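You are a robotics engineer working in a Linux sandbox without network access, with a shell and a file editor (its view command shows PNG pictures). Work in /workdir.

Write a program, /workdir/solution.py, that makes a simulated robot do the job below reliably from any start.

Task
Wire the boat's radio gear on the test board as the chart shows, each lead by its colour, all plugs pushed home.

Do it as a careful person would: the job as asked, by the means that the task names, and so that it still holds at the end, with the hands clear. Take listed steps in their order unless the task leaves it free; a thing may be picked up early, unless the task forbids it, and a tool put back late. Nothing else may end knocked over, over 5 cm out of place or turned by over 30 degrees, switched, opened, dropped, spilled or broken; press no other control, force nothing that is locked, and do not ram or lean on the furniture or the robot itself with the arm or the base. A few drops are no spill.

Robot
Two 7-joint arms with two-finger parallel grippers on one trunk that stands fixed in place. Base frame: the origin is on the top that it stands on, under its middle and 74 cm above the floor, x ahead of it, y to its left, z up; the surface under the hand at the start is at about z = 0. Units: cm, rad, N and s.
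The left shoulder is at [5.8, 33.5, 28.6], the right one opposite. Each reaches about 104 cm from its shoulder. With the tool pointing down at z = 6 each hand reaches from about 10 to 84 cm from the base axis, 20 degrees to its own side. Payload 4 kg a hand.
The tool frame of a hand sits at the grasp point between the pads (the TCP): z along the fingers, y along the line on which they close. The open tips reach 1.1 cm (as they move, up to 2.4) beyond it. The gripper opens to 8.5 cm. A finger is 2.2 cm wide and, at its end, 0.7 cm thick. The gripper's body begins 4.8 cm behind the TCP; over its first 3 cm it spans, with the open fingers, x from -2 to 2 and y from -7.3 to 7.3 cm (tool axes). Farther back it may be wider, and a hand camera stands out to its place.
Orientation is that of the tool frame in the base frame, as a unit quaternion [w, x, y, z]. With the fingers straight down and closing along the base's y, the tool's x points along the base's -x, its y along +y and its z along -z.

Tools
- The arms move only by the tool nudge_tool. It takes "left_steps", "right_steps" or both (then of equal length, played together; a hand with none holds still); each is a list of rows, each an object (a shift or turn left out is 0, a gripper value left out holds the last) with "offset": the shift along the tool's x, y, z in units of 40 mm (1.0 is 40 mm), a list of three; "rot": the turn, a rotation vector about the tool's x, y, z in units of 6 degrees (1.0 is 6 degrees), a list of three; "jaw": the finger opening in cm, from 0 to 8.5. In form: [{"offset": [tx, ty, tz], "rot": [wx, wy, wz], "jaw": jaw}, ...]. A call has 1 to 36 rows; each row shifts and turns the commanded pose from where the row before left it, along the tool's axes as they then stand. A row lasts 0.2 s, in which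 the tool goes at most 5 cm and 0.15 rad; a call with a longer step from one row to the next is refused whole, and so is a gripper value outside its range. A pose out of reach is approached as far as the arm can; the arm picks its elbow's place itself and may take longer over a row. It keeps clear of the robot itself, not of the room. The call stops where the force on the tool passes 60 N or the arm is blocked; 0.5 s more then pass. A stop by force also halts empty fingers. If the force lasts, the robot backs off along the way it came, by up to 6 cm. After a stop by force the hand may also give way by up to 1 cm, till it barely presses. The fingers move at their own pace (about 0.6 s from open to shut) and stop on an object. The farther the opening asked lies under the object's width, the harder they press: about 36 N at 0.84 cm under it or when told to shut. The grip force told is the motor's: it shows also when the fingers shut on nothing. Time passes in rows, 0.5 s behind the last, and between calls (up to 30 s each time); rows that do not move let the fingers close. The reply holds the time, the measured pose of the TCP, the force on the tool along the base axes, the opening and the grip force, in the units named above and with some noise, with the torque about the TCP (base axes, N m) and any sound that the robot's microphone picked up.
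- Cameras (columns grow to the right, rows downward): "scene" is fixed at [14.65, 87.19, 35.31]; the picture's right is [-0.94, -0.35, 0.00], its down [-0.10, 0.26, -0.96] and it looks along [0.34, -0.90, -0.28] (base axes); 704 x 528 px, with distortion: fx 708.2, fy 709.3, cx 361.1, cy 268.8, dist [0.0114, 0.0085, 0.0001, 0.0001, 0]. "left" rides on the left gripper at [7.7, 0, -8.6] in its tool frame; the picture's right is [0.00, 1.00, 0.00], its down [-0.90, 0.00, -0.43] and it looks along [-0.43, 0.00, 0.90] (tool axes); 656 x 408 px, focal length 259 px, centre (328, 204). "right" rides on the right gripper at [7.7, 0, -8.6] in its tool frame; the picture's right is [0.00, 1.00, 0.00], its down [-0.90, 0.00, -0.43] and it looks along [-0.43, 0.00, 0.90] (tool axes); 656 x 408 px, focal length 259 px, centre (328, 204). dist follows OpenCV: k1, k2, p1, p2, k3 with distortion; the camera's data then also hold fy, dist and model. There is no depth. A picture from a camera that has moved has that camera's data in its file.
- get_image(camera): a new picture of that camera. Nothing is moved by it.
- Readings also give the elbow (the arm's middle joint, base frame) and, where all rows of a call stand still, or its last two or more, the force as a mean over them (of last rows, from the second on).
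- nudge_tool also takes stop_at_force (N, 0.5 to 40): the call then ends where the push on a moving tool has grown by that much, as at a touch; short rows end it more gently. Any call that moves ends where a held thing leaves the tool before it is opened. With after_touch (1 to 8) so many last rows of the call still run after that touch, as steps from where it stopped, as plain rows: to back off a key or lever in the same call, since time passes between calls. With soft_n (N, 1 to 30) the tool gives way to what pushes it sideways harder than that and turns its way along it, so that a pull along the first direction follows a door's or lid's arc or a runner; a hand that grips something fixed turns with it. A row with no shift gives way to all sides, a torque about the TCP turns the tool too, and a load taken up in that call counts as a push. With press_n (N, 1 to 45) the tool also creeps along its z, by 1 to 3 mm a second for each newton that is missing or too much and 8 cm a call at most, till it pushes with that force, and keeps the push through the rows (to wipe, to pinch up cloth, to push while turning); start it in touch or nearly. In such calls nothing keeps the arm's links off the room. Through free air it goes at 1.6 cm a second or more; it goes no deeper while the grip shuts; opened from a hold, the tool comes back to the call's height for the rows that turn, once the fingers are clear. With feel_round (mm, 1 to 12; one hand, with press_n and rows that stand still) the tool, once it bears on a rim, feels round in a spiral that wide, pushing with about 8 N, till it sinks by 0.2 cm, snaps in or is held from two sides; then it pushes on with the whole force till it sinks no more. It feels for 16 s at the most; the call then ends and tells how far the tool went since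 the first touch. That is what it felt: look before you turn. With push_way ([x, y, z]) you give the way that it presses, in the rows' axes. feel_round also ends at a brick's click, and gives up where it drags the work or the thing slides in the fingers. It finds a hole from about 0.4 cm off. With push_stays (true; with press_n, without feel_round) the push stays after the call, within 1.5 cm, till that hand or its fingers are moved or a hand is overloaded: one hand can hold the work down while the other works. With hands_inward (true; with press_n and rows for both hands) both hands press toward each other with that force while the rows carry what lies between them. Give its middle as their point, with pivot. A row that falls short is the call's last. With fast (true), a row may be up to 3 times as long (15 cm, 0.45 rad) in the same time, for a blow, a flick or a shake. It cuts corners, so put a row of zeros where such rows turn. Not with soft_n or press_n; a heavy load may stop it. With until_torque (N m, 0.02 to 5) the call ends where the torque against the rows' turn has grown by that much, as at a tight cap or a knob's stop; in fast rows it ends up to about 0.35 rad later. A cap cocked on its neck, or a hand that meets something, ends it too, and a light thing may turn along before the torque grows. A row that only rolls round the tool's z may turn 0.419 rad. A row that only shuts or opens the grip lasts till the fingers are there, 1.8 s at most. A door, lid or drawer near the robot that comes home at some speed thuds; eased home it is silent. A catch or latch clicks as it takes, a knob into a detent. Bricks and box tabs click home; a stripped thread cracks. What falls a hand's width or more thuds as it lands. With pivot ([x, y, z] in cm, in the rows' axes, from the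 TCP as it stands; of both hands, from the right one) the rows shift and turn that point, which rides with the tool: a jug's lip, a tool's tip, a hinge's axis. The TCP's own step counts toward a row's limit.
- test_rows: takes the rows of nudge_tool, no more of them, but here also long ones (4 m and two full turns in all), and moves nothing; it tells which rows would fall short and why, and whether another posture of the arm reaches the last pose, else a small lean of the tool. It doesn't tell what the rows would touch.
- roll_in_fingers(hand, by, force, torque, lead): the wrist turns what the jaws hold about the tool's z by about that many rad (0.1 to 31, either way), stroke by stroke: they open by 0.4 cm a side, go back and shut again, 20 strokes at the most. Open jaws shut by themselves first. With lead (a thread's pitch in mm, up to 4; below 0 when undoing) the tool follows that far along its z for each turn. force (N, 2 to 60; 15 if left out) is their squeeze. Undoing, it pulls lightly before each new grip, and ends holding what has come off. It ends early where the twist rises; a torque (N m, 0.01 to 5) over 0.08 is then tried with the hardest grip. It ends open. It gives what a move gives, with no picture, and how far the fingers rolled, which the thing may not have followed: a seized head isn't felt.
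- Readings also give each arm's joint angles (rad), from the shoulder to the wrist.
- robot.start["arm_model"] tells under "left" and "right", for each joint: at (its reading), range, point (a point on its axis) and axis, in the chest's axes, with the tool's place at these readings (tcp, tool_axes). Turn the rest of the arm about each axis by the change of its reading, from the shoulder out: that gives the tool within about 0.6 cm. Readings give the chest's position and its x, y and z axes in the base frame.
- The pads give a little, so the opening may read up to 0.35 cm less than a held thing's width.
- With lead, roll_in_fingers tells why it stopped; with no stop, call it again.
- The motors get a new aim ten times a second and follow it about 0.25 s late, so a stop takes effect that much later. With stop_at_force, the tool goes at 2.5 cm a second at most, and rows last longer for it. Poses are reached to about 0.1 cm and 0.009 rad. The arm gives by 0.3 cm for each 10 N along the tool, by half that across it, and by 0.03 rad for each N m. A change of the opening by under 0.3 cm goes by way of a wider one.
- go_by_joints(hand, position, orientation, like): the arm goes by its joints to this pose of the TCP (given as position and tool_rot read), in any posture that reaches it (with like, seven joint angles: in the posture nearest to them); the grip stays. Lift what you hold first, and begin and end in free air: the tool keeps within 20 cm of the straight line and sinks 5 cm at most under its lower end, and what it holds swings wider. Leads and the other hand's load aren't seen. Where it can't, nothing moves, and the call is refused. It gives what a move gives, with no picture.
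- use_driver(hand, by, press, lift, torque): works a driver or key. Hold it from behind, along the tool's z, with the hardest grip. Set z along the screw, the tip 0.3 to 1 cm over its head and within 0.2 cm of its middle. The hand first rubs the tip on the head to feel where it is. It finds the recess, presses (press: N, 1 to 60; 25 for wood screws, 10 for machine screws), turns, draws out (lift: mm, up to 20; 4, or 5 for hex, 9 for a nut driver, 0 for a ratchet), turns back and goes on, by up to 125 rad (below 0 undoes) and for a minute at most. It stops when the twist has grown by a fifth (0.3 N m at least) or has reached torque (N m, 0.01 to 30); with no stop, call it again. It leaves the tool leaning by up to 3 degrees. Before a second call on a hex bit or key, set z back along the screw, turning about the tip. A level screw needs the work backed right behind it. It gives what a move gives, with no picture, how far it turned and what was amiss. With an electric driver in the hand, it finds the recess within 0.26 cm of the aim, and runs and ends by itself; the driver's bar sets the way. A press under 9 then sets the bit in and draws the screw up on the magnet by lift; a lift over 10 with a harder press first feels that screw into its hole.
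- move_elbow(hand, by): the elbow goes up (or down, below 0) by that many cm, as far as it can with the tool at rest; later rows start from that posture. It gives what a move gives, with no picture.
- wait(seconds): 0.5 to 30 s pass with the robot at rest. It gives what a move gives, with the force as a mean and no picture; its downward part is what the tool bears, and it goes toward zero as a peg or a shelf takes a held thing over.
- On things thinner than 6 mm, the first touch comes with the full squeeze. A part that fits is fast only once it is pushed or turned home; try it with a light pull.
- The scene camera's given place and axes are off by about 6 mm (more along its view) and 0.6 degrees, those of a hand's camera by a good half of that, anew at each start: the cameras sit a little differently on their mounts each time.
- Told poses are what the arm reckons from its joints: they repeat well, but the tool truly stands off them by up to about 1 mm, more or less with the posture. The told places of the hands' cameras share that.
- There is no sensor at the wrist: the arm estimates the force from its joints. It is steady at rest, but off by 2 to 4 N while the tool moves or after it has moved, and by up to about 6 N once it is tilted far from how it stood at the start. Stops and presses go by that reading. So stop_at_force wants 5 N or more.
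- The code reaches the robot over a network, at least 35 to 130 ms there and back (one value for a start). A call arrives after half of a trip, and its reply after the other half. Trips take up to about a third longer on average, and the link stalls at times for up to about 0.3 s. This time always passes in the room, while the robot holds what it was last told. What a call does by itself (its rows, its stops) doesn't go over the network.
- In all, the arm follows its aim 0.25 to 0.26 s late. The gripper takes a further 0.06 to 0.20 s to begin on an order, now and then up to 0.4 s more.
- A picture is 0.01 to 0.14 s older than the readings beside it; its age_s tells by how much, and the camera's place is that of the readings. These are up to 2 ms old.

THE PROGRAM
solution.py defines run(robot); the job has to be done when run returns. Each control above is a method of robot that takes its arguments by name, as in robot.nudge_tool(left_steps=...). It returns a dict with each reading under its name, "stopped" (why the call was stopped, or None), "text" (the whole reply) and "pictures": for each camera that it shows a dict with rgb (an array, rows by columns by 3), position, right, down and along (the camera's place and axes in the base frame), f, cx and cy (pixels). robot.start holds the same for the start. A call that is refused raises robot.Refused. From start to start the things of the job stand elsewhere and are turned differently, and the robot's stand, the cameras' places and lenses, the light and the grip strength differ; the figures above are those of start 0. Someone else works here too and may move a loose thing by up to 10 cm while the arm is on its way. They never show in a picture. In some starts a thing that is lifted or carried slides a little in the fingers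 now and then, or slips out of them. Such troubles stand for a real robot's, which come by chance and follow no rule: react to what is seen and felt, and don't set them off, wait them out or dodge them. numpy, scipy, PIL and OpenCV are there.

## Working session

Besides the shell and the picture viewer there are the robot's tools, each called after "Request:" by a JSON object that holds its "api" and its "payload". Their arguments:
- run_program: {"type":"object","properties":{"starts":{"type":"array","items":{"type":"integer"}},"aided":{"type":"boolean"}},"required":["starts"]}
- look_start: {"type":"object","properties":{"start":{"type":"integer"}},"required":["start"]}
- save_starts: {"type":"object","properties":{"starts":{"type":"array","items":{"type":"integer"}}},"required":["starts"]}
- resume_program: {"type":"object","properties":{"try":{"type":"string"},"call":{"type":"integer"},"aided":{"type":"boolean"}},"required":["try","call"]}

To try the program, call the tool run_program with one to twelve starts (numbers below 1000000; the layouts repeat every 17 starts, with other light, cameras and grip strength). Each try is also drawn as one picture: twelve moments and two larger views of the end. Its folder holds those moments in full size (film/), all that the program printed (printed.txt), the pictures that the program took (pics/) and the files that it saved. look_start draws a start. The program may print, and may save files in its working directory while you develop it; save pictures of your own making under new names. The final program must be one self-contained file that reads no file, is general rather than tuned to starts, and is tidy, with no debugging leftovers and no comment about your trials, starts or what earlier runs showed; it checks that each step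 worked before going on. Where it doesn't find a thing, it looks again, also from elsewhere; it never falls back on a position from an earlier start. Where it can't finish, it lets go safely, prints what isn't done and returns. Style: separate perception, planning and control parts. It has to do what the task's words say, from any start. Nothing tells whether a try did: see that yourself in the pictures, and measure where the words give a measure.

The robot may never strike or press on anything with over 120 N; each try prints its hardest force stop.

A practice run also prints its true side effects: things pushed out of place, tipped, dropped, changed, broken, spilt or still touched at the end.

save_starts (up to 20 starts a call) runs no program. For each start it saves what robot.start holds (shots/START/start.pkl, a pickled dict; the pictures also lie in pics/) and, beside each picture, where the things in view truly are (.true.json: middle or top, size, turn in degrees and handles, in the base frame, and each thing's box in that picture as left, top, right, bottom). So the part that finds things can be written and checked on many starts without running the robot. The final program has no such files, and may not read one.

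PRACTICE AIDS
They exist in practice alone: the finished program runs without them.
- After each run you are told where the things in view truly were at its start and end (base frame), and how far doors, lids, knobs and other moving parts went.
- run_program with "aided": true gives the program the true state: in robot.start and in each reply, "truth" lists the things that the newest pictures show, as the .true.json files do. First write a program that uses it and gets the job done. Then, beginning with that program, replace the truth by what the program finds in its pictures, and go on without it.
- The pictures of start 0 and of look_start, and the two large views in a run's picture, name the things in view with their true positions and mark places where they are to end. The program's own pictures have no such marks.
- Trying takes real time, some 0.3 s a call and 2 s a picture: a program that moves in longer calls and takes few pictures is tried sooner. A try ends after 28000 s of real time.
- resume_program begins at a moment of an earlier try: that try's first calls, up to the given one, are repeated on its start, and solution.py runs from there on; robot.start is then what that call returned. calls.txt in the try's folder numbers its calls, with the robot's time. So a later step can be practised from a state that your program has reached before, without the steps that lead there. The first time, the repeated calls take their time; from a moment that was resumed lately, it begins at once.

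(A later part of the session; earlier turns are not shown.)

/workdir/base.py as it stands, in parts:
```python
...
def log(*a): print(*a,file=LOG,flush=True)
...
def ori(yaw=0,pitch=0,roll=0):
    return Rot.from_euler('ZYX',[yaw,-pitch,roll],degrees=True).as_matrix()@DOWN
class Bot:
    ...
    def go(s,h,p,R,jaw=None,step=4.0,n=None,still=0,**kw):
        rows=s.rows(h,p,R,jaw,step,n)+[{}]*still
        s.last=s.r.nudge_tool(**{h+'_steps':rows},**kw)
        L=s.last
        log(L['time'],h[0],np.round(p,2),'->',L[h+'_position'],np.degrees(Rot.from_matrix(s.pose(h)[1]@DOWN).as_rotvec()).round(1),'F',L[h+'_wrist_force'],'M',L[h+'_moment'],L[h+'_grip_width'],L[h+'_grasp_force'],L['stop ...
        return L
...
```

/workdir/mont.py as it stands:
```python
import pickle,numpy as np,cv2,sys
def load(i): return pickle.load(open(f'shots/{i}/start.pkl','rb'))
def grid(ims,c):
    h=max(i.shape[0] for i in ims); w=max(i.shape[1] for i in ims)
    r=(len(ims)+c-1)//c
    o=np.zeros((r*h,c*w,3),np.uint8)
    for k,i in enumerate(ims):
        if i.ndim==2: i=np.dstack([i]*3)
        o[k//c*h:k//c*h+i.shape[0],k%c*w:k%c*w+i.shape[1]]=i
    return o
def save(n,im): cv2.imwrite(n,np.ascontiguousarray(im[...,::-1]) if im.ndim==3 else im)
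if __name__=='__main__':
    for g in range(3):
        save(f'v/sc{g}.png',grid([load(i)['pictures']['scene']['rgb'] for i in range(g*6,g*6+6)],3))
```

```bash
cd /workdir; sed -n '2,18p' runs/004_start0/log.txt | tr -s ' '; echo; awk '/PLUG/{n++; k=0} {k++} n>=2 && (k==1 || k>=9)' runs/004_start0/log.txt | tr -s ' ' | sed -e 's/ M \[[^]]*\]//' -e "s/'size.*}//" -e 's/^[0-9.]* //' -e 's/,//g'
```

```text
5.7 l [30 15 26] -> [29.96, 15.05, 26.03] [ 0.2 10. 0.1] F [0.2, 1.3, 0.1] M [-0.24, -0.08, 0.05] 8.52 0.0 
PLUG {'name': 'red plug', 'centre': [38.2, 19.2, 0.7], 'size': [1.4, 1.4, 4.6], 'yaw': -86.0, 'tilt': 90, 'foot_top_z': [0.0, 1.4]} 25 0 0 step
7.8 l [37.9 19.18 6.5 ] -> [37.89, 19.05, 6.41] [-0.2 0. 4. ] F [-2.6, 0.6, -1.3] M [-0.06, -0.6, -0.09] 3.09 0.0 
9.5 l [37.9 19.18 2.5 ] -> [37.95, 19.17, 2.53] [-0.2 0. 3.9] F [-2.0, 0.7, -2.6] M [-0.06, -0.33, 0.03] 3.09 0.0 
11.0 l [37.9 19.18 2.5 ] -> [37.96, 19.16, 2.53] [0.2 0.1 3.9] F [-1.3, 1.4, -3.5] M [-0.16, -0.25, 0.0] 1.41 36.0 
12.3 l [37.9 19.18 6.5 ] -> [37.83, 19.21, 6.46] [-0.1 -0.2 4. ] F [-0.9, 1.5, -2.0] M [-0.31, -0.06, -0.1] 1.41 35.5 
13.7 l [40.45 25. 6.5 ] -> [40.43, 24.95, 6.52] [ 0. 0.2 -0.1] F [-3.3, 0.9, -2.1] M [-0.26, -0.5, -0.05] 1.41 35.7 
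14.9 l [40.95 25. 4.8 ] -> [40.93, 25.01, 4.81] [ 0. 0.1 -0.1] F [-1.2, 2.2, -1.2] M [-0.32, -0.23, 0.0] 1.41 35.6 
16.2 l [41.65 25. 4.8 ] -> [41.76, 25.04, 4.8] [0. 0.1 0.3] F [-1.6, 0.1, -1.0] M [-0.07, -0.28, -0.07] 1.41 36.0 
17.5 l [41.85 25. 4.8 ] -> [41.75, 24.95, 4.82] [ 0.2 -0.3 -0.1] F [-1.8, 1.2, -0.4] M [-0.14, -0.28, -0.06] 1.41 35.9 
18.6 l [42.05 25. 4.8 ] -> [42.04, 24.97, 4.8] [-0.1 0.1 -0.2] F [-3.6, -1.4, -0.4] M [-0.16, -0.28, -0.14] 1.41 35.4 
19.8 l [42.25 25. 4.8 ] -> [42.19, 24.98, 4.81] [-0.2 0.3 0.2] F [-5.3, -2.0, 1.0] M [-0.27, -0.22, -0.15] 1.41 35.9 
21.0 l [42.45 25. 4.8 ] -> [42.32, 24.97, 4.79] [-0.1 -0.1 -0.2] F [-7.3, -2.4, 1.2] M [-0.26, -0.2, -0.1] 1.41 36.2 
22.2 l [42.65 25. 4.8 ] -> [42.42, 24.97, 4.81] [ 0.5 0.2 -0.2] F [-10.9, -3.4, 3.4] M [-0.26, -0.34, -0.14] 1.41 35.7 
23.4 l [42.85 25. 4.8 ] -> [42.88, 24.99, 4.83] [-0.2 0. 0.1] F [-11.3, -5.0, 3.7] M [-0.11, -0.37, 0.0] 1.41 35.5 heard: snap
24.6 l [43.05 25. 4.8 ] -> [42.89, 24.99, 4.83] [-0.2 0.1 0. ] F [-13.8, -4.5, 6.9] M [-0.13, -0.4, 0.01] 1.41 35.7 
25.8 l [43.25 25. 4.8 ] -> [42.91, 24.98, 4.83] [0.1 0.5 0. ] F [-22.5, -4.0, 9.6] M [-0.13, -0.48, -0.01] 1.41 36.2 

PLUG {'name': 'red plug' 'centre': [39.1 10.5 0.7]  17 0.12 0 step
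l [41.85 17.12 4.8 ] -> [41.84 17.07 4.82] [ 0.3 0.2 -0.2] F [-0.4 0.2 -0.8] 1.41 35.8 
l [42.05 17.12 4.8 ] -> [41.99 16.97 4.76] [-0.3 0. 0. ] F [-4.8 -1.1 0.1] 1.41 36.3 
l [42.25 17.12 4.8 ] -> [42.08 17.0 4.77] [-0.1 0.2 -0.1] F [-7.0 -4.2 -1.3] 1.41 36.5 
l [42.45 17.12 4.8 ] -> [42.3 17.01 4.76] [-0.2 0.3 -0.2] F [-8.8 -5.6 -0.4] 1.41 36.1 
l [42.65 17.12 4.8 ] -> [42.44 17.0 4.76] [-0.2 0. -0.3] F [-12.4 -6.9 -0.3] 1.41 36.1 
l [42.85 17.12 4.8 ] -> [42.86 16.98 4.77] [0.2 0.1 0. ] F [-12.2 -8.1 -2.8] 1.41 36.1 heard: snap
l [43.05 17.12 4.8 ] -> [42.87 17.0 4.77] [-0.2 0.1 0. ] F [-15.3 -9.7 -2.6] 1.41 36.0 
l [43.25 17.12 4.8 ] -> [42.88 17.01 4.78] [-0.3 0.5 -0.2] F [-20.8 -12.8 -3.1] 1.41 35.8 
l [43.45 17.12 4.8 ] -> [42.88 17.0 4.78] [ 0.1 0.6 -0.2] F [-30.3 -15.0 -0.2] 1.41 35.4 
l [42.88 17. 4.78] -> [42.88 17.0 4.78] [ 0.1 0.6 -0.2] F [-30.3 -15.2 -0.1] 1.41 35.7 
l [42.88 17. 4.78] -> [43.39 17.62 4.82] [0.7 0. 0. ] F [-19.7 -6.6 -2.5] 2.67 3.3 
l [42.88 17. 10.78] -> [43.93 17.44 11.06] [ 0.6 -1. 1. ] F [-0.2 0.4 0.7] 2.61 0.0 
l [47.88 17. 9.78] -> [47.81 16.94 9.66] [-0.3 15.2 -0.2] F [-1.9 1.5 -0.8] 2.61 0.0 
l [30 15 26] -> [30.19 14.9 26.12] [ 0.3 10. 0.1] F [-1.6 1.3 -0.6] 2.61 0.1 
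PLUG {'name': 'yellow plug' 'centre': [35.9 33.9 0.7]  13.5 0 0.2 step
l [41.85 13.5 5. ] -> [41.86 13.5 4.97] [-0.3 -0.3 -0.2] F [0.3 0.1 -1.1] 1.41 36.3 
l [42.05 13.5 5. ] -> [41.96 13.5 5.03] [0.2 0.1 0.3] F [-3.8 -0.6 0.5] 1.41 36.0 
l [42.25 13.5 5. ] -> [42.08 13.52 4.82] [0. 0.3 0. ] F [-6.2 -0.6 -3.7] 1.41 35.5 
l [42.45 13.5 5. ] -> [42.11 13.53 4.84] [ 0.1 0.8 -0.1] F [-9.4 -1.2 -5.9] 1.41 35.4 
l [42.65 13.5 5. ] -> [42.49 13.46 4.7] [ 0. 0.6 -0.2] F [-10.7 -2.4 -13.4] 1.41 36.0 
l [42.85 13.5 5. ] -> [42.81 13.47 4.69] [-0.1 0.2 0. ] F [-11.0 -2.9 -18.7] 1.41 36.0 heard: snap
l [43.05 13.5 5. ] -> [42.82 13.48 4.75] [-0.1 0.5 -0.1] F [-12.6 -5.5 -23.1] 1.41 35.6 
l [43.25 13.5 5. ] -> [42.89 13.49 4.78] [ 0.1 0.2 -0.3] F [-17.2 -5.5 -27.3] 1.41 35.9 
l [43.45 13.5 5. ] -> [42.91 13.48 4.81] [ 0.3 0.8 -0.1] F [-24.2 -4.8 -27.6] 1.41 36.1 
l [42.91 13.48 4.81] -> [42.91 13.48 4.81] [ 0.3 0.8 -0.1] F [-24.1 -4.6 -27.6] 1.41 35.7 
l [42.91 13.48 4.81] -> [43.37 13.83 5.32] [0.9 0. 0. ] F [-20.5 2.0 -16.0] 2.55 0.1 
l [42.91 13.48 10.81] -> [43.35 13.75 6.66] [1. 0.2 0. ] F [-1.2 0.0 -1.1] 2.55 0.1 stopped in row 3 (left hand): the force on the tool passed its limit at 60 N (the readings are from after the stop); the commanded pose is now the measured one stops so far: 1 the hardest at 60 N stopped in row 3 (left hand): the force on the tool passed its limit at 60 N (the readings are from after the stop); the commanded pose is now the measured one
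l [47.91 13.48 9.81] -> [44.3 13.66 7.58] [ 1.3 21.6 -0.9] F [-4.2 1.1 -0.5] 2.61 0.0 stopped in row 3 (left hand): the arm was blocked (hand on something outside); the commanded pose is now the measured one stops so far: 2 the hardest at 60 N stopped in row 3 (left hand): the arm was blocked (hand on something outside); the commanded pose is now the measured one
l [30 15 26] -> [29.84 15.02 25.96] [0. 9.6 0. ] F [-2.0 1.2 0.4] 2.55 0.1 stops so far: 2 the hardest at 60 N
PLUG {'name': 'yellow plug' 'centre': [33.1 26.4 0.7]  2 0.3 0 feel
l [41.65 2.3 4.8 ] -> [43.39 1.77 5.08] [-0.7 0.2 -0.1] F [-10.8 0.2 -1.6] 0.0 29.3 the left tool went since the first touch: [0.0 -0.55 0.27] stops so far: 2 the hardest at 60 N
l [43.39 1.77 5.08] -> [43.39 1.77 5.08] [-0.7 0.3 -0.1] F [-10.8 0.8 -1.3] 0.0 29.0 stops so far: 2 the hardest at 60 N
l [43.39 1.77 5.08] -> [43.38 1.54 5.04] [-0.2 0.1 -0.1] F [-10.0 -4.8 -0.3] 2.52 0.1 stops so far: 2 the hardest at 60 N
l [43.39 1.77 11.08] -> [43.76 2.12 11.03] [-0.6 0. 0.1] F [-3.4 2.3 -1.6] 2.61 0.0 stops so far: 2 the hardest at 60 N
l [48.39 1.77 10.08] -> [48.38 1.83 10.06] [ 0. 15.2 0.2] F [-2.9 0.7 0.9] 2.61 0.0 stops so far: 2 the hardest at 60 N
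l [30 5 26] -> [29.88 5.14 25.91] [-0.2 9.8 -0.1] F [-1.8 1.1 -1.4] 2.61 0.1 stops so far: 2 the hardest at 60 N
PLUG {'name': 'white plug' 'centre': [31.5 3.1 0.7]  10 0 0 step
l [41.4 10. 4.8] -> [41.43 9.96 4.79] [0. 0. 0.1] F [-2.2 -0.4 -0.8] 1.41 35.9 stops so far: 2 the hardest at 60 N
l [41.6 10. 4.8] -> [41.63 10.02 4.8] [0. 0. 0.1] F [-3.1 0.3 -1.3] 1.41 35.8 stops so far: 2 the hardest at 60 N
l [41.8 10. 4.8] -> [41.78 9.96 4.83] [ 0. -0.1 0.1] F [-3.1 0.8 -1.3] 1.41 35.8 stops so far: 2 the hardest at 60 N
l [42. 10. 4.8] -> [41.93 9.98 4.85] [-0.1 0.1 -0.1] F [-5.7 -1.5 -0.4] 1.41 35.6 stops so far: 2 the hardest at 60 N
l [42.2 10. 4.8] -> [42.2 10.0 4.83] [-0.2 0. -0.2] F [-4.8 -2.0 2.3] 1.41 35.3 stops so far: 2 the hardest at 60 N
l [42.4 10. 4.8] -> [42.32 9.99 4.85] [-0.2 0.1 -0.2] F [-6.2 -1.3 3.4] 1.41 35.4 stops so far: 2 the hardest at 60 N
l [42.6 10. 4.8] -> [42.42 9.96 4.83] [ 0.3 -0.1 0. ] F [-8.8 -1.3 6.2] 1.41 35.5 stops so far: 2 the hardest at 60 N
l [42.8 10. 4.8] -> [42.83 9.97 4.82] [0.1 0.1 0.2] F [-9.2 -0.3 6.8] 1.41 35.9 heard: snap stops so far: 2 the hardest at 60 N
l [43. 10. 4.8] -> [42.96 9.99 4.82] [-0.5 0.1 -0.1] F [-9.3 0.0 6.5] 1.41 35.9 stops so far: 2 the hardest at 60 N
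l [43.2 10. 4.8] -> [42.97 9.97 4.82] [0. 0.2 0. ] F [-14.0 -0.6 6.7] 1.41 34.8 stops so far: 2 the hardest at 60 N
l [43.4 10. 4.8] -> [42.97 9.98 4.82] [ 0.2 0.3 -0.3] F [-20.5 -0.2 7.8] 1.41 35.8 stops so far: 2 the hardest at 60 N
l [42.97 9.98 4.82] -> [42.97 9.98 4.82] [ 0.2 0.3 -0.3] F [-20.3 -0.4 7.9] 1.41 35.3 stops so far: 2 the hardest at 60 N
l [42.97 9.98 4.82] -> [42.96 9.98 4.82] [ 0.2 0.2 -0.2] F [-1.0 1.2 -0.1] 2.61 0.1 stops so far: 2 the hardest at 60 N
l [42.97 9.98 10.82] -> [43.91 10.23 10.58] [ 0.3 -0.2 0.3] F [-2.2 -0.6 -0.4] 2.61 0.0 stops so far: 2 the hardest at 60 N
l [47.97 9.98 9.82] -> [47.88 9.94 9.79] [ 0. 14.9 -0.2] F [-3.1 0.2 -2.1] 2.61 0.2 stops so far: 2 the hardest at 60 N
l [35 38 30] -> [35.02 37.85 30.01] [0.2 0. 0.1] F [-1.2 0.8 -1.3] 2.61 0.1 stops so far: 2 the hardest at 60 N
r [30 -5 26] -> [29.98 -5.0 25.95] [-0.2 10. -0.1] F [-1.0 -1.6 -0.6] 8.52 0.1 stops so far: 2 the hardest at 60 N
PLUG {'name': 'white plug' 'centre': [35.3 -10.7 0.7]  -9 0.1 0 step
r [41.4 -8.9 4.8] -> [41.39 -8.95 4.8] [0.1 0.1 0.1] F [-1.6 -0.4 -1.9] 1.41 35.5 stops so far: 2 the hardest at 60 N
r [41.6 -8.9 4.8] -> [41.64 -8.84 4.77] [ 0.1 0.1 -0.5] F [-1.8 -1.3 -1.7] 1.41 36.0 stops so far: 2 the hardest at 60 N
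r [41.8 -8.9 4.8] -> [41.74 -8.9 4.76] [0.1 0.2 0.1] F [-2.0 -1.4 -1.0] 1.41 35.7 stops so far: 2 the hardest at 60 N
r [42. -8.9 4.8] -> [41.79 -8.89 4.86] [-0.3 -0.1 0.1] F [-5.6 -0.2 1.3] 1.41 35.8 stops so far: 2 the hardest at 60 N
r [42.2 -8.9 4.8] -> [41.89 -8.93 4.95] [0. 0.5 0.3] F [-12.0 -2.1 7.7] 1.41 36.1 stops so far: 2 the hardest at 60 N
r [42.4 -8.9 4.8] -> [41.9 -8.92 4.94] [-0.1 0.3 0. ] F [-18.8 -4.7 13.9] 1.41 35.9 stops so far: 2 the hardest at 60 N
r [42.6 -8.9 4.8] -> [42.0 -8.92 4.72] [-0.1 0.5 0. ] F [-32.6 -4.2 13.1] 1.41 36.0 stops so far: 2 the hardest at 60 N
r [42. -8.92 4.72] -> [42.03 -8.93 4.7] [ 0. 0.3 -0.1] F [-31.6 -4.4 13.1] 1.41 36.0 stops so far: 2 the hardest at 60 N
r [42. -8.92 4.72] -> [43.4 -8.88 4.57] [ 0.1 -0.3 0. ] F [-3.8 -0.5 0.6] 2.55 0.0 stops so far: 2 the hardest at 60 N
r [42. -8.92 10.72] -> [42.16 -8.92 10.74] [ 0.1 -0.5 -0.1] F [-0.3 -0.5 -0.7] 2.61 0.0 stops so far: 2 the hardest at 60 N
r [47. -8.92 9.72] -> [46.99 -8.92 9.63] [ 0. 15.4 -0.5] F [0.0 -2.9 -0.5] 2.61 0.0 stops so far: 2 the hardest at 60 N
r [ 30 -10 26] -> [29.95 -10.14 25.97] [-0.1 9.8 0.5] F [2.2 -0.7 -1.2] 2.61 0.2 stops so far: 2 the hardest at 60 N
PLUG {'name': 'blue plug' 'centre': [35.3 -16.5 0.7]  -5.7 0 0.17 step
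r [41.4 -5.7 4.97] -> [41.36 -5.72 4.94] [0.2 0.1 0.1] F [-0.7 -0.8 -0.9] 1.41 35.8 stops so far: 2 the hardest at 60 N
r [41.6 -5.7 4.97] -> [41.63 -5.74 4.93] [-0.3 -0.1 0.1] F [-0.9 -1.1 -1.0] 1.41 35.7 stops so far: 2 the hardest at 60 N
r [41.8 -5.7 4.97] -> [41.68 -5.7 4.91] [ 0.3 -0.1 0. ] F [-4.6 -2.0 -0.3] 1.41 35.8 stops so far: 2 the hardest at 60 N
r [42. -5.7 4.97] -> [41.71 -5.67 4.9] [-0.3 0.5 0.1] F [-9.0 -0.8 -1.0] 1.41 35.7 stops so far: 2 the hardest at 60 N
r [42.2 -5.7 4.97] -> [42.3 -5.68 4.79] [ 0. 0.2 -0.1] F [-2.1 -1.7 -6.2] 1.41 36.1 stops so far: 2 the hardest at 60 N
r [42.4 -5.7 4.97] -> [42.32 -5.69 4.82] [0.1 0.6 0. ] F [-3.7 0.8 -11.5] 1.41 35.2 stops so far: 2 the hardest at 60 N
r [42.6 -5.7 4.97] -> [42.36 -5.69 4.81] [0.1 0.1 0.2] F [-7.0 3.0 -12.2] 1.41 35.6 stops so far: 2 the hardest at 60 N
r [42.8 -5.7 4.97] -> [42.52 -5.69 4.84] [0. 0.5 0.3] F [-12.3 1.4 -13.8] 1.41 35.6 stops so far: 2 the hardest at 60 N
r [43. -5.7 4.97] -> [42.97 -5.65 4.79] [-0.3 0.1 -0.3] F [-11.2 3.1 -16.6] 1.41 35.6 heard: snap stops so far: 2 the hardest at 60 N
r [43.2 -5.7 4.97] -> [42.97 -5.69 4.8] [0.2 0.3 0.3] F [-15.4 3.0 -18.3] 1.41 35.3 stops so far: 2 the hardest at 60 N
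r [43.4 -5.7 4.97] -> [42.98 -5.68 4.81] [-0.1 0.3 0. ] F [-22.1 2.8 -21.5] 1.41 35.2 stops so far: 2 the hardest at 60 N
r [42.98 -5.68 4.81] -> [42.98 -5.68 4.81] [-0.1 0.3 0. ] F [-22.5 3.0 -21.2] 1.41 36.0 stops so far: 2 the hardest at 60 N
r [42.98 -5.68 4.81] -> [43.4 -5.66 5.35] [-0.2 -0.3 0. ] F [-16.9 4.1 -9.9] 2.61 1.3 stops so far: 2 the hardest at 60 N
r [42.98 -5.68 10.81] -> [44.03 -5.87 11.65] [ 0.3 -1.6 -0.8] F [-0.9 -0.2 0.4] 2.61 0.0 stops so far: 2 the hardest at 60 N
r [47.98 -5.68 9.81] -> [47.84 -5.58 9.84] [ 0. 14.9 -0.1] F [0.8 -1.8 0.0] 2.61 0.0 stops so far: 2 the hardest at 60 N
r [ 30 -10 26] -> [30.04 -10.13 25.9] [-0.2 9.8 0.1] F [1.7 -0.7 -0.1] 2.61 0.1 stops so far: 2 the hardest at 60 N
PLUG {'name': 'blue plug' 'centre': [28.8 -18.8 0.7]  -19.8 0 0.25 feel
r [ 41.2 -19.8 5.05] -> [43.03 -19.78 4.9] [0.3 2.3 0.3] F [-1.7 -0.6 -1.2] 1.41 35.8 stopped in row 4 (right hand): it sank and bears again or is held from two sides; the commanded pose is now the measured one the right tool went since the first touch: [0.72 -0.02 0.07] heard: snap stops so far: 2 the hardest at 60 N stopped in row 4 (right hand): it sank and bears again or is held from two sides; the commanded pose is now the measured one
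r [ 43.03 -19.78 4.9 ] -> [43.03 -19.78 4.9] [0.5 2.4 0.3] F [-1.6 -1.6 -1.4] 1.41 35.7 stops so far: 2 the hardest at 60 N
r [ 43.03 -19.78 4.9 ] -> [43.02 -19.78 4.9] [0.5 2.4 0.3] F [0.4 -2.4 -0.7] 2.61 0.1 stops so far: 2 the hardest at 60 N
r [ 43.03 -19.78 10.9 ] -> [43.03 -19.84 10.97] [0.5 2.3 0.3] F [-0.3 -0.8 -0.2] 2.61 0.1 stops so far: 2 the hardest at 60 N
r [ 48.03 -19.78 9.9 ] -> [48.04 -19.69 9.84] [-0.5 15.1 0.2] F [1.0 0.5 -1.0] 2.61 0.1 stops so far: 2 the hardest at 60 N
r [30 0 26] -> [30.01 -0.03 26.06] [ 0.2 10. -0.3] F [-1.6 -1.4 0.2] 2.61 0.1 stops so far: 2 the hardest at 60 N
```

```bash
cd /workdir; cat > t.py <<'E'
from geo import *
S=pickle.load(open('runs/004_start0/shots.pkl','rb'))
save('v/h.png',grid([s['rgb'][::-1,::-1] for s in S if s['tag']=='over'],3))
ims=[cv2.resize(s['rgb'][::-1,::-1][100:220,268:388],None,fx=2.2,fy=2.2,interpolation=cv2.INTER_CUBIC) for s in S if s['tag'] in('at','shut','front','in','after')]
save('v/g.png',grid([im for k,im in enumerate(ims) if k//7 in(0,2,3,4,5,7)],7))
E
python3 t.py
```

```text
(no output)
```

View /workdir/v/h.png

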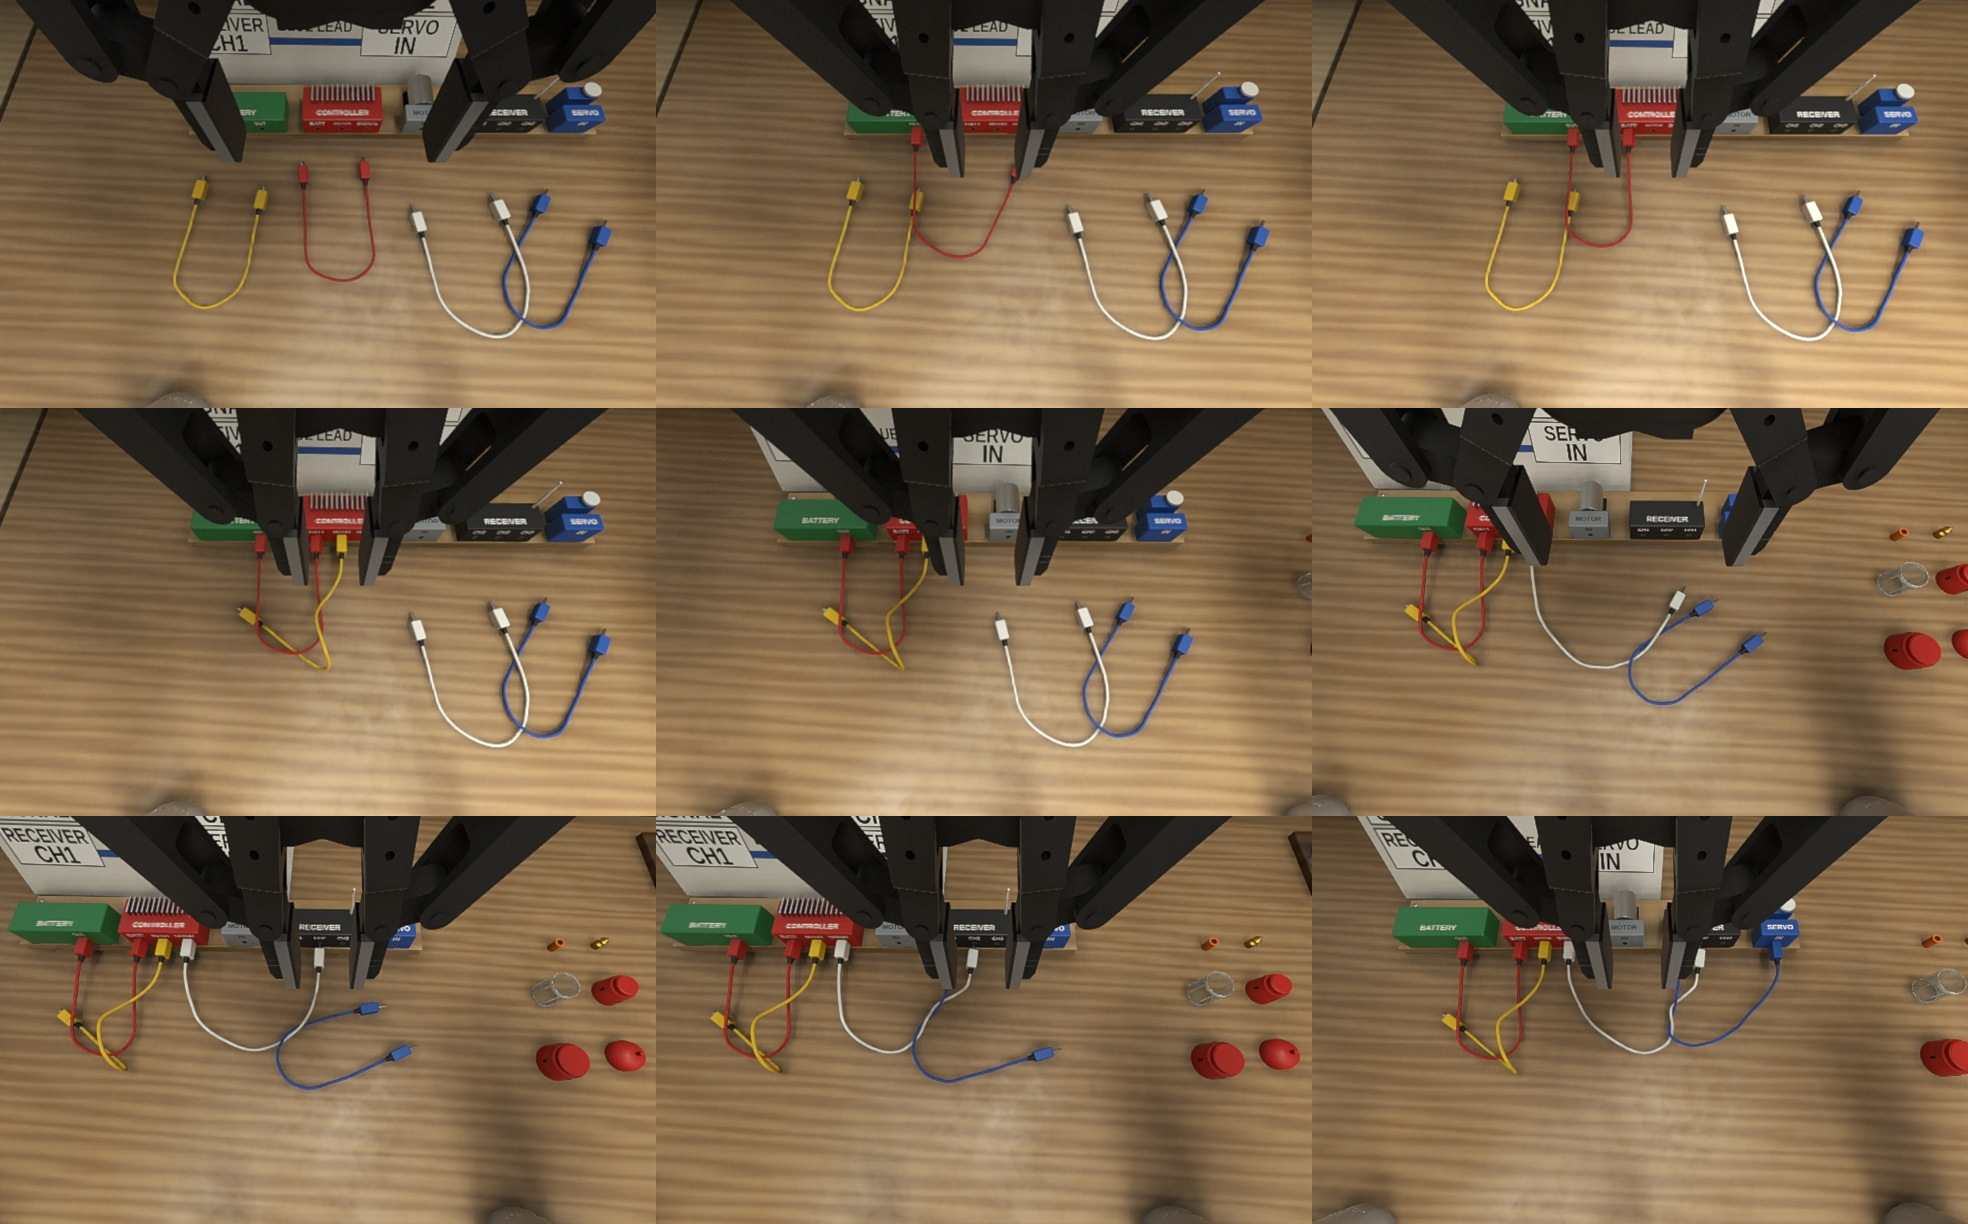

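View /workdir/v/g.png

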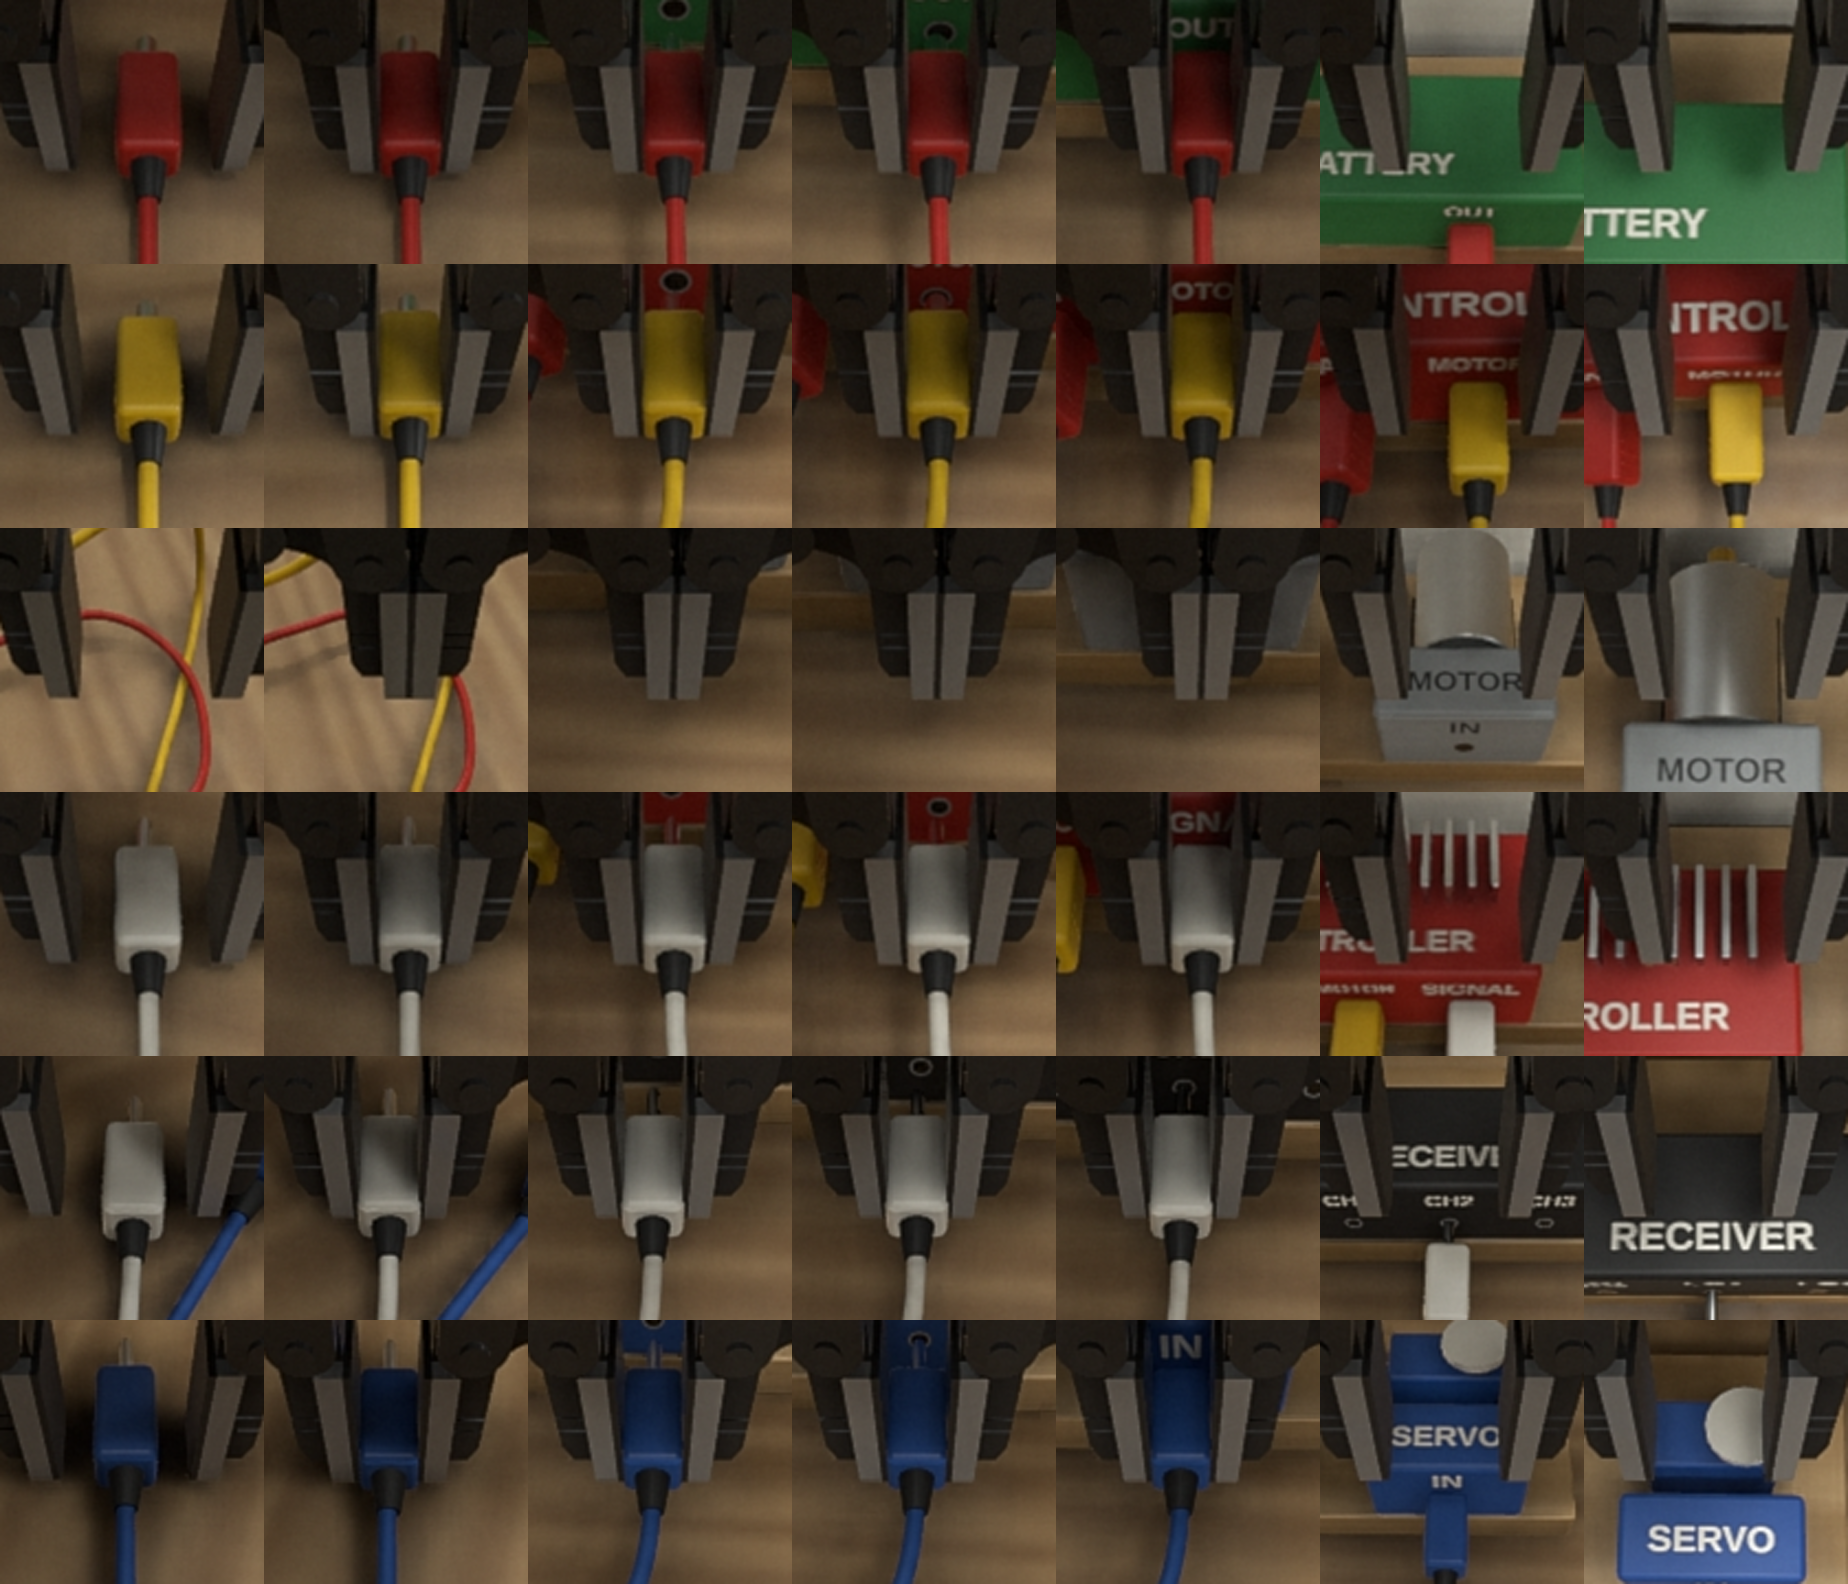

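```bash
cd /workdir
cat base.py > solution.py; cat >> solution.py <<'E'
def run(robot):
    b=Bot(robot)
    def J(h): log('   J',b.last[h+'_joint angles'],b.last[h+'_elbow'],b.last.get(h+" joints allow a turn about the tool's z of"))
    for h,sg in(('left',1),('right',-1)):
        b.go(h,[36,sg*30,38],ori()); J(h)
    for h,sg in(('left',1),('right',-1)):
        for like in ([-0.7,0.45,-1.3,1.55,-2.65,-1.5,-0.7],[-0.7,0.45,-1.3,1.55,0.45,1.5,2.45]):
            try:
                b.last=robot.go_by_joints(hand=h,position=[38,sg*26,32],orientation=[0,0,1,0],like=like)
                log('joints',h,b.last['time'],b.last[h+'_position'],b.last['stopped'],[l for l in b.last['text'].split('\n') if not l.startswith(('left_','right_','time','chest'))]); J(h)
                break
            except robot.Refused as e: log('refused',e)
    b.go('right',[34,-42,30],ori()); J('right')
    for p,y in (([30,15,26],0),([35,30,6],90),([42,2,8],0),([25,10,6],-90),([42,25,8],0),([22,25,6],0),([42,-10,8],0),([30,20,6],150),([42,13,8],0),([34,42,30],0),([42,13,8],0)):
        if y==150: b.go('left',p,ori(75))
        b.go('left',p,ori(y)); J('left')
    if robot.start['left_position'][0]<36.3:
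        for d in [0.02]*8+[-0.02]*8:
            L=robot.nudge_tool(left_steps=[{'offset':[-d/4,d/4,-d/4],'rot':[0,d,0]},{}]); log(L['left_position'],L['left_tool_rot'])
    log(robot.test_rows(left_steps=[{'rot':[0,0,-28]},{'offset':[-20,0,0]}]))
    log(robot.test_rows(left_steps=[{'rot':[0,0,-2]},{'offset':[1,0,0]}]))
E
```

```text
(no output)
```

Request:
{"api": "run_program", "payload": {"starts": [3,11,16], "aided": true}}

```text
start 3: the program ran to its end; ended at 89 s after 35 calls; force stops 0; side effects: none; picture: runs/005_start3/film.png
truly, at the start (base frame, cm): red lead middle [29.0, 29.5, 0.3]; red plug middle [39.5, 33.1, 0.7], turned -95.0 degrees; red plug middle [37.3, 22.2, 0.7], turned -106.0 degrees; yellow lead middle [28.3, 34.4, 0.4]; yellow plug middle [37.1, 38.6, 0.7], turned -92.0 degrees; yellow plug middle [38.6, 31.4, 0.7], turned -85.0 degrees; white lead middle [28.1, 5.7, 0.3]; white plug middle [39.7, 7.1, 0.7], turned -114.0 degrees; white plug middle [34.8, -3.9, 0.7], turned -114.0 degrees; blue lead middle [21.2, -16.3, 0.3]; blue plug middle [30.7, -11.1, 0.7], turned -86.0 degrees; blue plug middle [31.3, -20.1, 0.7], turned -86.0 degrees; wiring chart middle [63.2, 13.3, 13.3], turned -90.0 degrees
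truly, at the end (base frame, cm): red lead middle [29.0, 29.5, 0.3]; red plug middle [39.5, 33.1, 0.7], turned -95.0 degrees; red plug middle [37.3, 22.2, 0.7], turned -106.0 degrees; yellow lead middle [28.3, 34.4, 0.4]; yellow plug middle [37.1, 38.6, 0.7], turned -92.0 degrees; yellow plug middle [38.6, 31.4, 0.7], turned -85.0 degrees; white lead middle [28.1, 5.7, 0.3]; white plug middle [39.7, 7.1, 0.7], turned -114.0 degrees; white plug middle [34.8, -3.9, 0.7], turned -114.0 degrees; blue lead middle [21.2, -16.3, 0.3]; blue plug middle [30.7, -11.1, 0.7], turned -86.0 degrees; blue plug middle [31.3, -20.1, 0.7], turned -86.0 degrees; wiring chart middle [63.2, 13.3, 13.3], turned -90.0 degrees; lantern glazing middle [38.0, -37.5, 2.0], turned -90.0 degrees; narrowest tower ring middle [38.5, -47.0, 1.6], turned -90.0 degrees; wide tower ring middle [28.0, -37.0, 1.6], turned -90.0 degrees

start 11: the program ran to its end; ended at 63 s after 21 calls; force stops 0; side effects: none; picture: runs/005_start11/film.png
truly, at the start (base frame, cm): red lead middle [19.4, 13.1, 0.4]; red plug middle [27.6, 19.9, 0.7], turned -76.0 degrees; red plug middle [29.8, 11.1, 0.7], turned -76.0 degrees; yellow lead middle [25.5, 21.6, 0.3]; yellow plug middle [35.4, 25.4, 0.7], turned -94.0 degrees; yellow plug middle [34.8, 16.4, 0.7], turned -94.0 degrees; white lead middle [21.5, -0.1, 0.3]; white plug middle [32.9, 2.4, 0.7], turned -108.0 degrees; white plug middle [29.1, -9.0, 0.7], turned -108.0 degrees; blue lead middle [19.0, -26.0, 0.3]; blue plug middle [25.9, -17.7, 0.7], turned -64.0 degrees; blue plug middle [29.9, -25.9, 0.7], turned -64.0 degrees; wiring chart middle [58.7, 9.4, 13.3], turned -91.0 degrees
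truly, at the end (base frame, cm): red lead middle [19.4, 13.1, 0.4]; red plug middle [27.6, 19.9, 0.7], turned -76.0 degrees; red plug middle [29.8, 11.1, 0.7], turned -76.0 degrees; yellow lead middle [25.5, 21.6, 0.3]; yellow plug middle [35.4, 25.4, 0.7], turned -94.0 degrees; yellow plug middle [34.8, 16.4, 0.7], turned -94.0 degrees; white lead middle [21.5, -0.1, 0.3]; white plug middle [32.9, 2.4, 0.7], turned -108.0 degrees; white plug middle [29.1, -9.0, 0.7], turned -108.0 degrees; blue lead middle [19.0, -26.0, 0.3]; blue plug middle [25.9, -17.7, 0.7], turned -64.0 degrees; blue plug middle [29.9, -25.9, 0.7], turned -64.0 degrees; wiring chart middle [58.7, 9.4, 13.3], turned -91.0 degrees; lantern glazing middle [33.0, -42.5, 2.0], turned -90.0 degrees; narrowest tower ring middle [33.5, -52.0, 1.6], turned -90.0 degrees; chimney pot middle [41.0, -45.5, 0.9], turned -90.0 degrees

start 16: the program ran to its end; ended at 58 s after 20 calls; force stops 0; side effects: none; picture: runs/005_start16/film.png
truly, at the start (base frame, cm): red lead middle [25.0, 13.5, 0.3]; red plug middle [34.2, 18.9, 0.7], turned -85.0 degrees; red plug middle [35.0, 9.9, 0.7], turned -85.0 degrees; yellow lead middle [19.6, 18.0, 0.4]; yellow plug middle [28.9, 23.2, 0.7], turned -85.0 degrees; yellow plug middle [29.5, 14.2, 0.7], turned -86.0 degrees; white lead middle [20.6, -1.3, 0.3]; white plug middle [30.6, 4.8, 0.7], turned -90.0 degrees; white plug middle [30.7, -7.2, 0.7], turned -90.0 degrees; blue lead middle [26.2, -15.3, 0.3]; blue plug middle [36.7, -17.6, 0.7], turned -127.0 degrees; blue plug middle [31.4, -24.8, 0.7], turned -127.0 degrees; wiring chart middle [63.4, 1.3, 13.3], turned -89.0 degrees
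truly, at the end (base frame, cm): red lead middle [25.0, 13.5, 0.3]; red plug middle [34.2, 18.9, 0.7], turned -85.0 degrees; red plug middle [35.0, 9.9, 0.7], turned -85.0 degrees; yellow lead middle [19.6, 18.0, 0.4]; yellow plug middle [28.9, 23.2, 0.7], turned -85.0 degrees; yellow plug middle [29.5, 14.2, 0.7], turned -86.0 degrees; white lead middle [20.6, -1.3, 0.3]; white plug middle [30.6, 4.8, 0.7], turned -90.0 degrees; white plug middle [30.7, -7.2, 0.7], turned -90.0 degrees; blue lead middle [26.2, -15.3, 0.3]; blue plug middle [36.7, -17.6, 0.7], turned -127.0 degrees; blue plug middle [31.4, -24.8, 0.7], turned -127.0 degrees; wiring chart middle [63.4, 1.3, 13.3], turned -89.0 degrees; lantern glazing middle [38.0, -42.5, 2.0], turned -90.0 degrees; wide tower ring middle [28.0, -42.0, 1.6], turned -90.0 degrees; narrowest tower ring middle [38.5, -52.0, 1.6], turned -90.0 degrees
```

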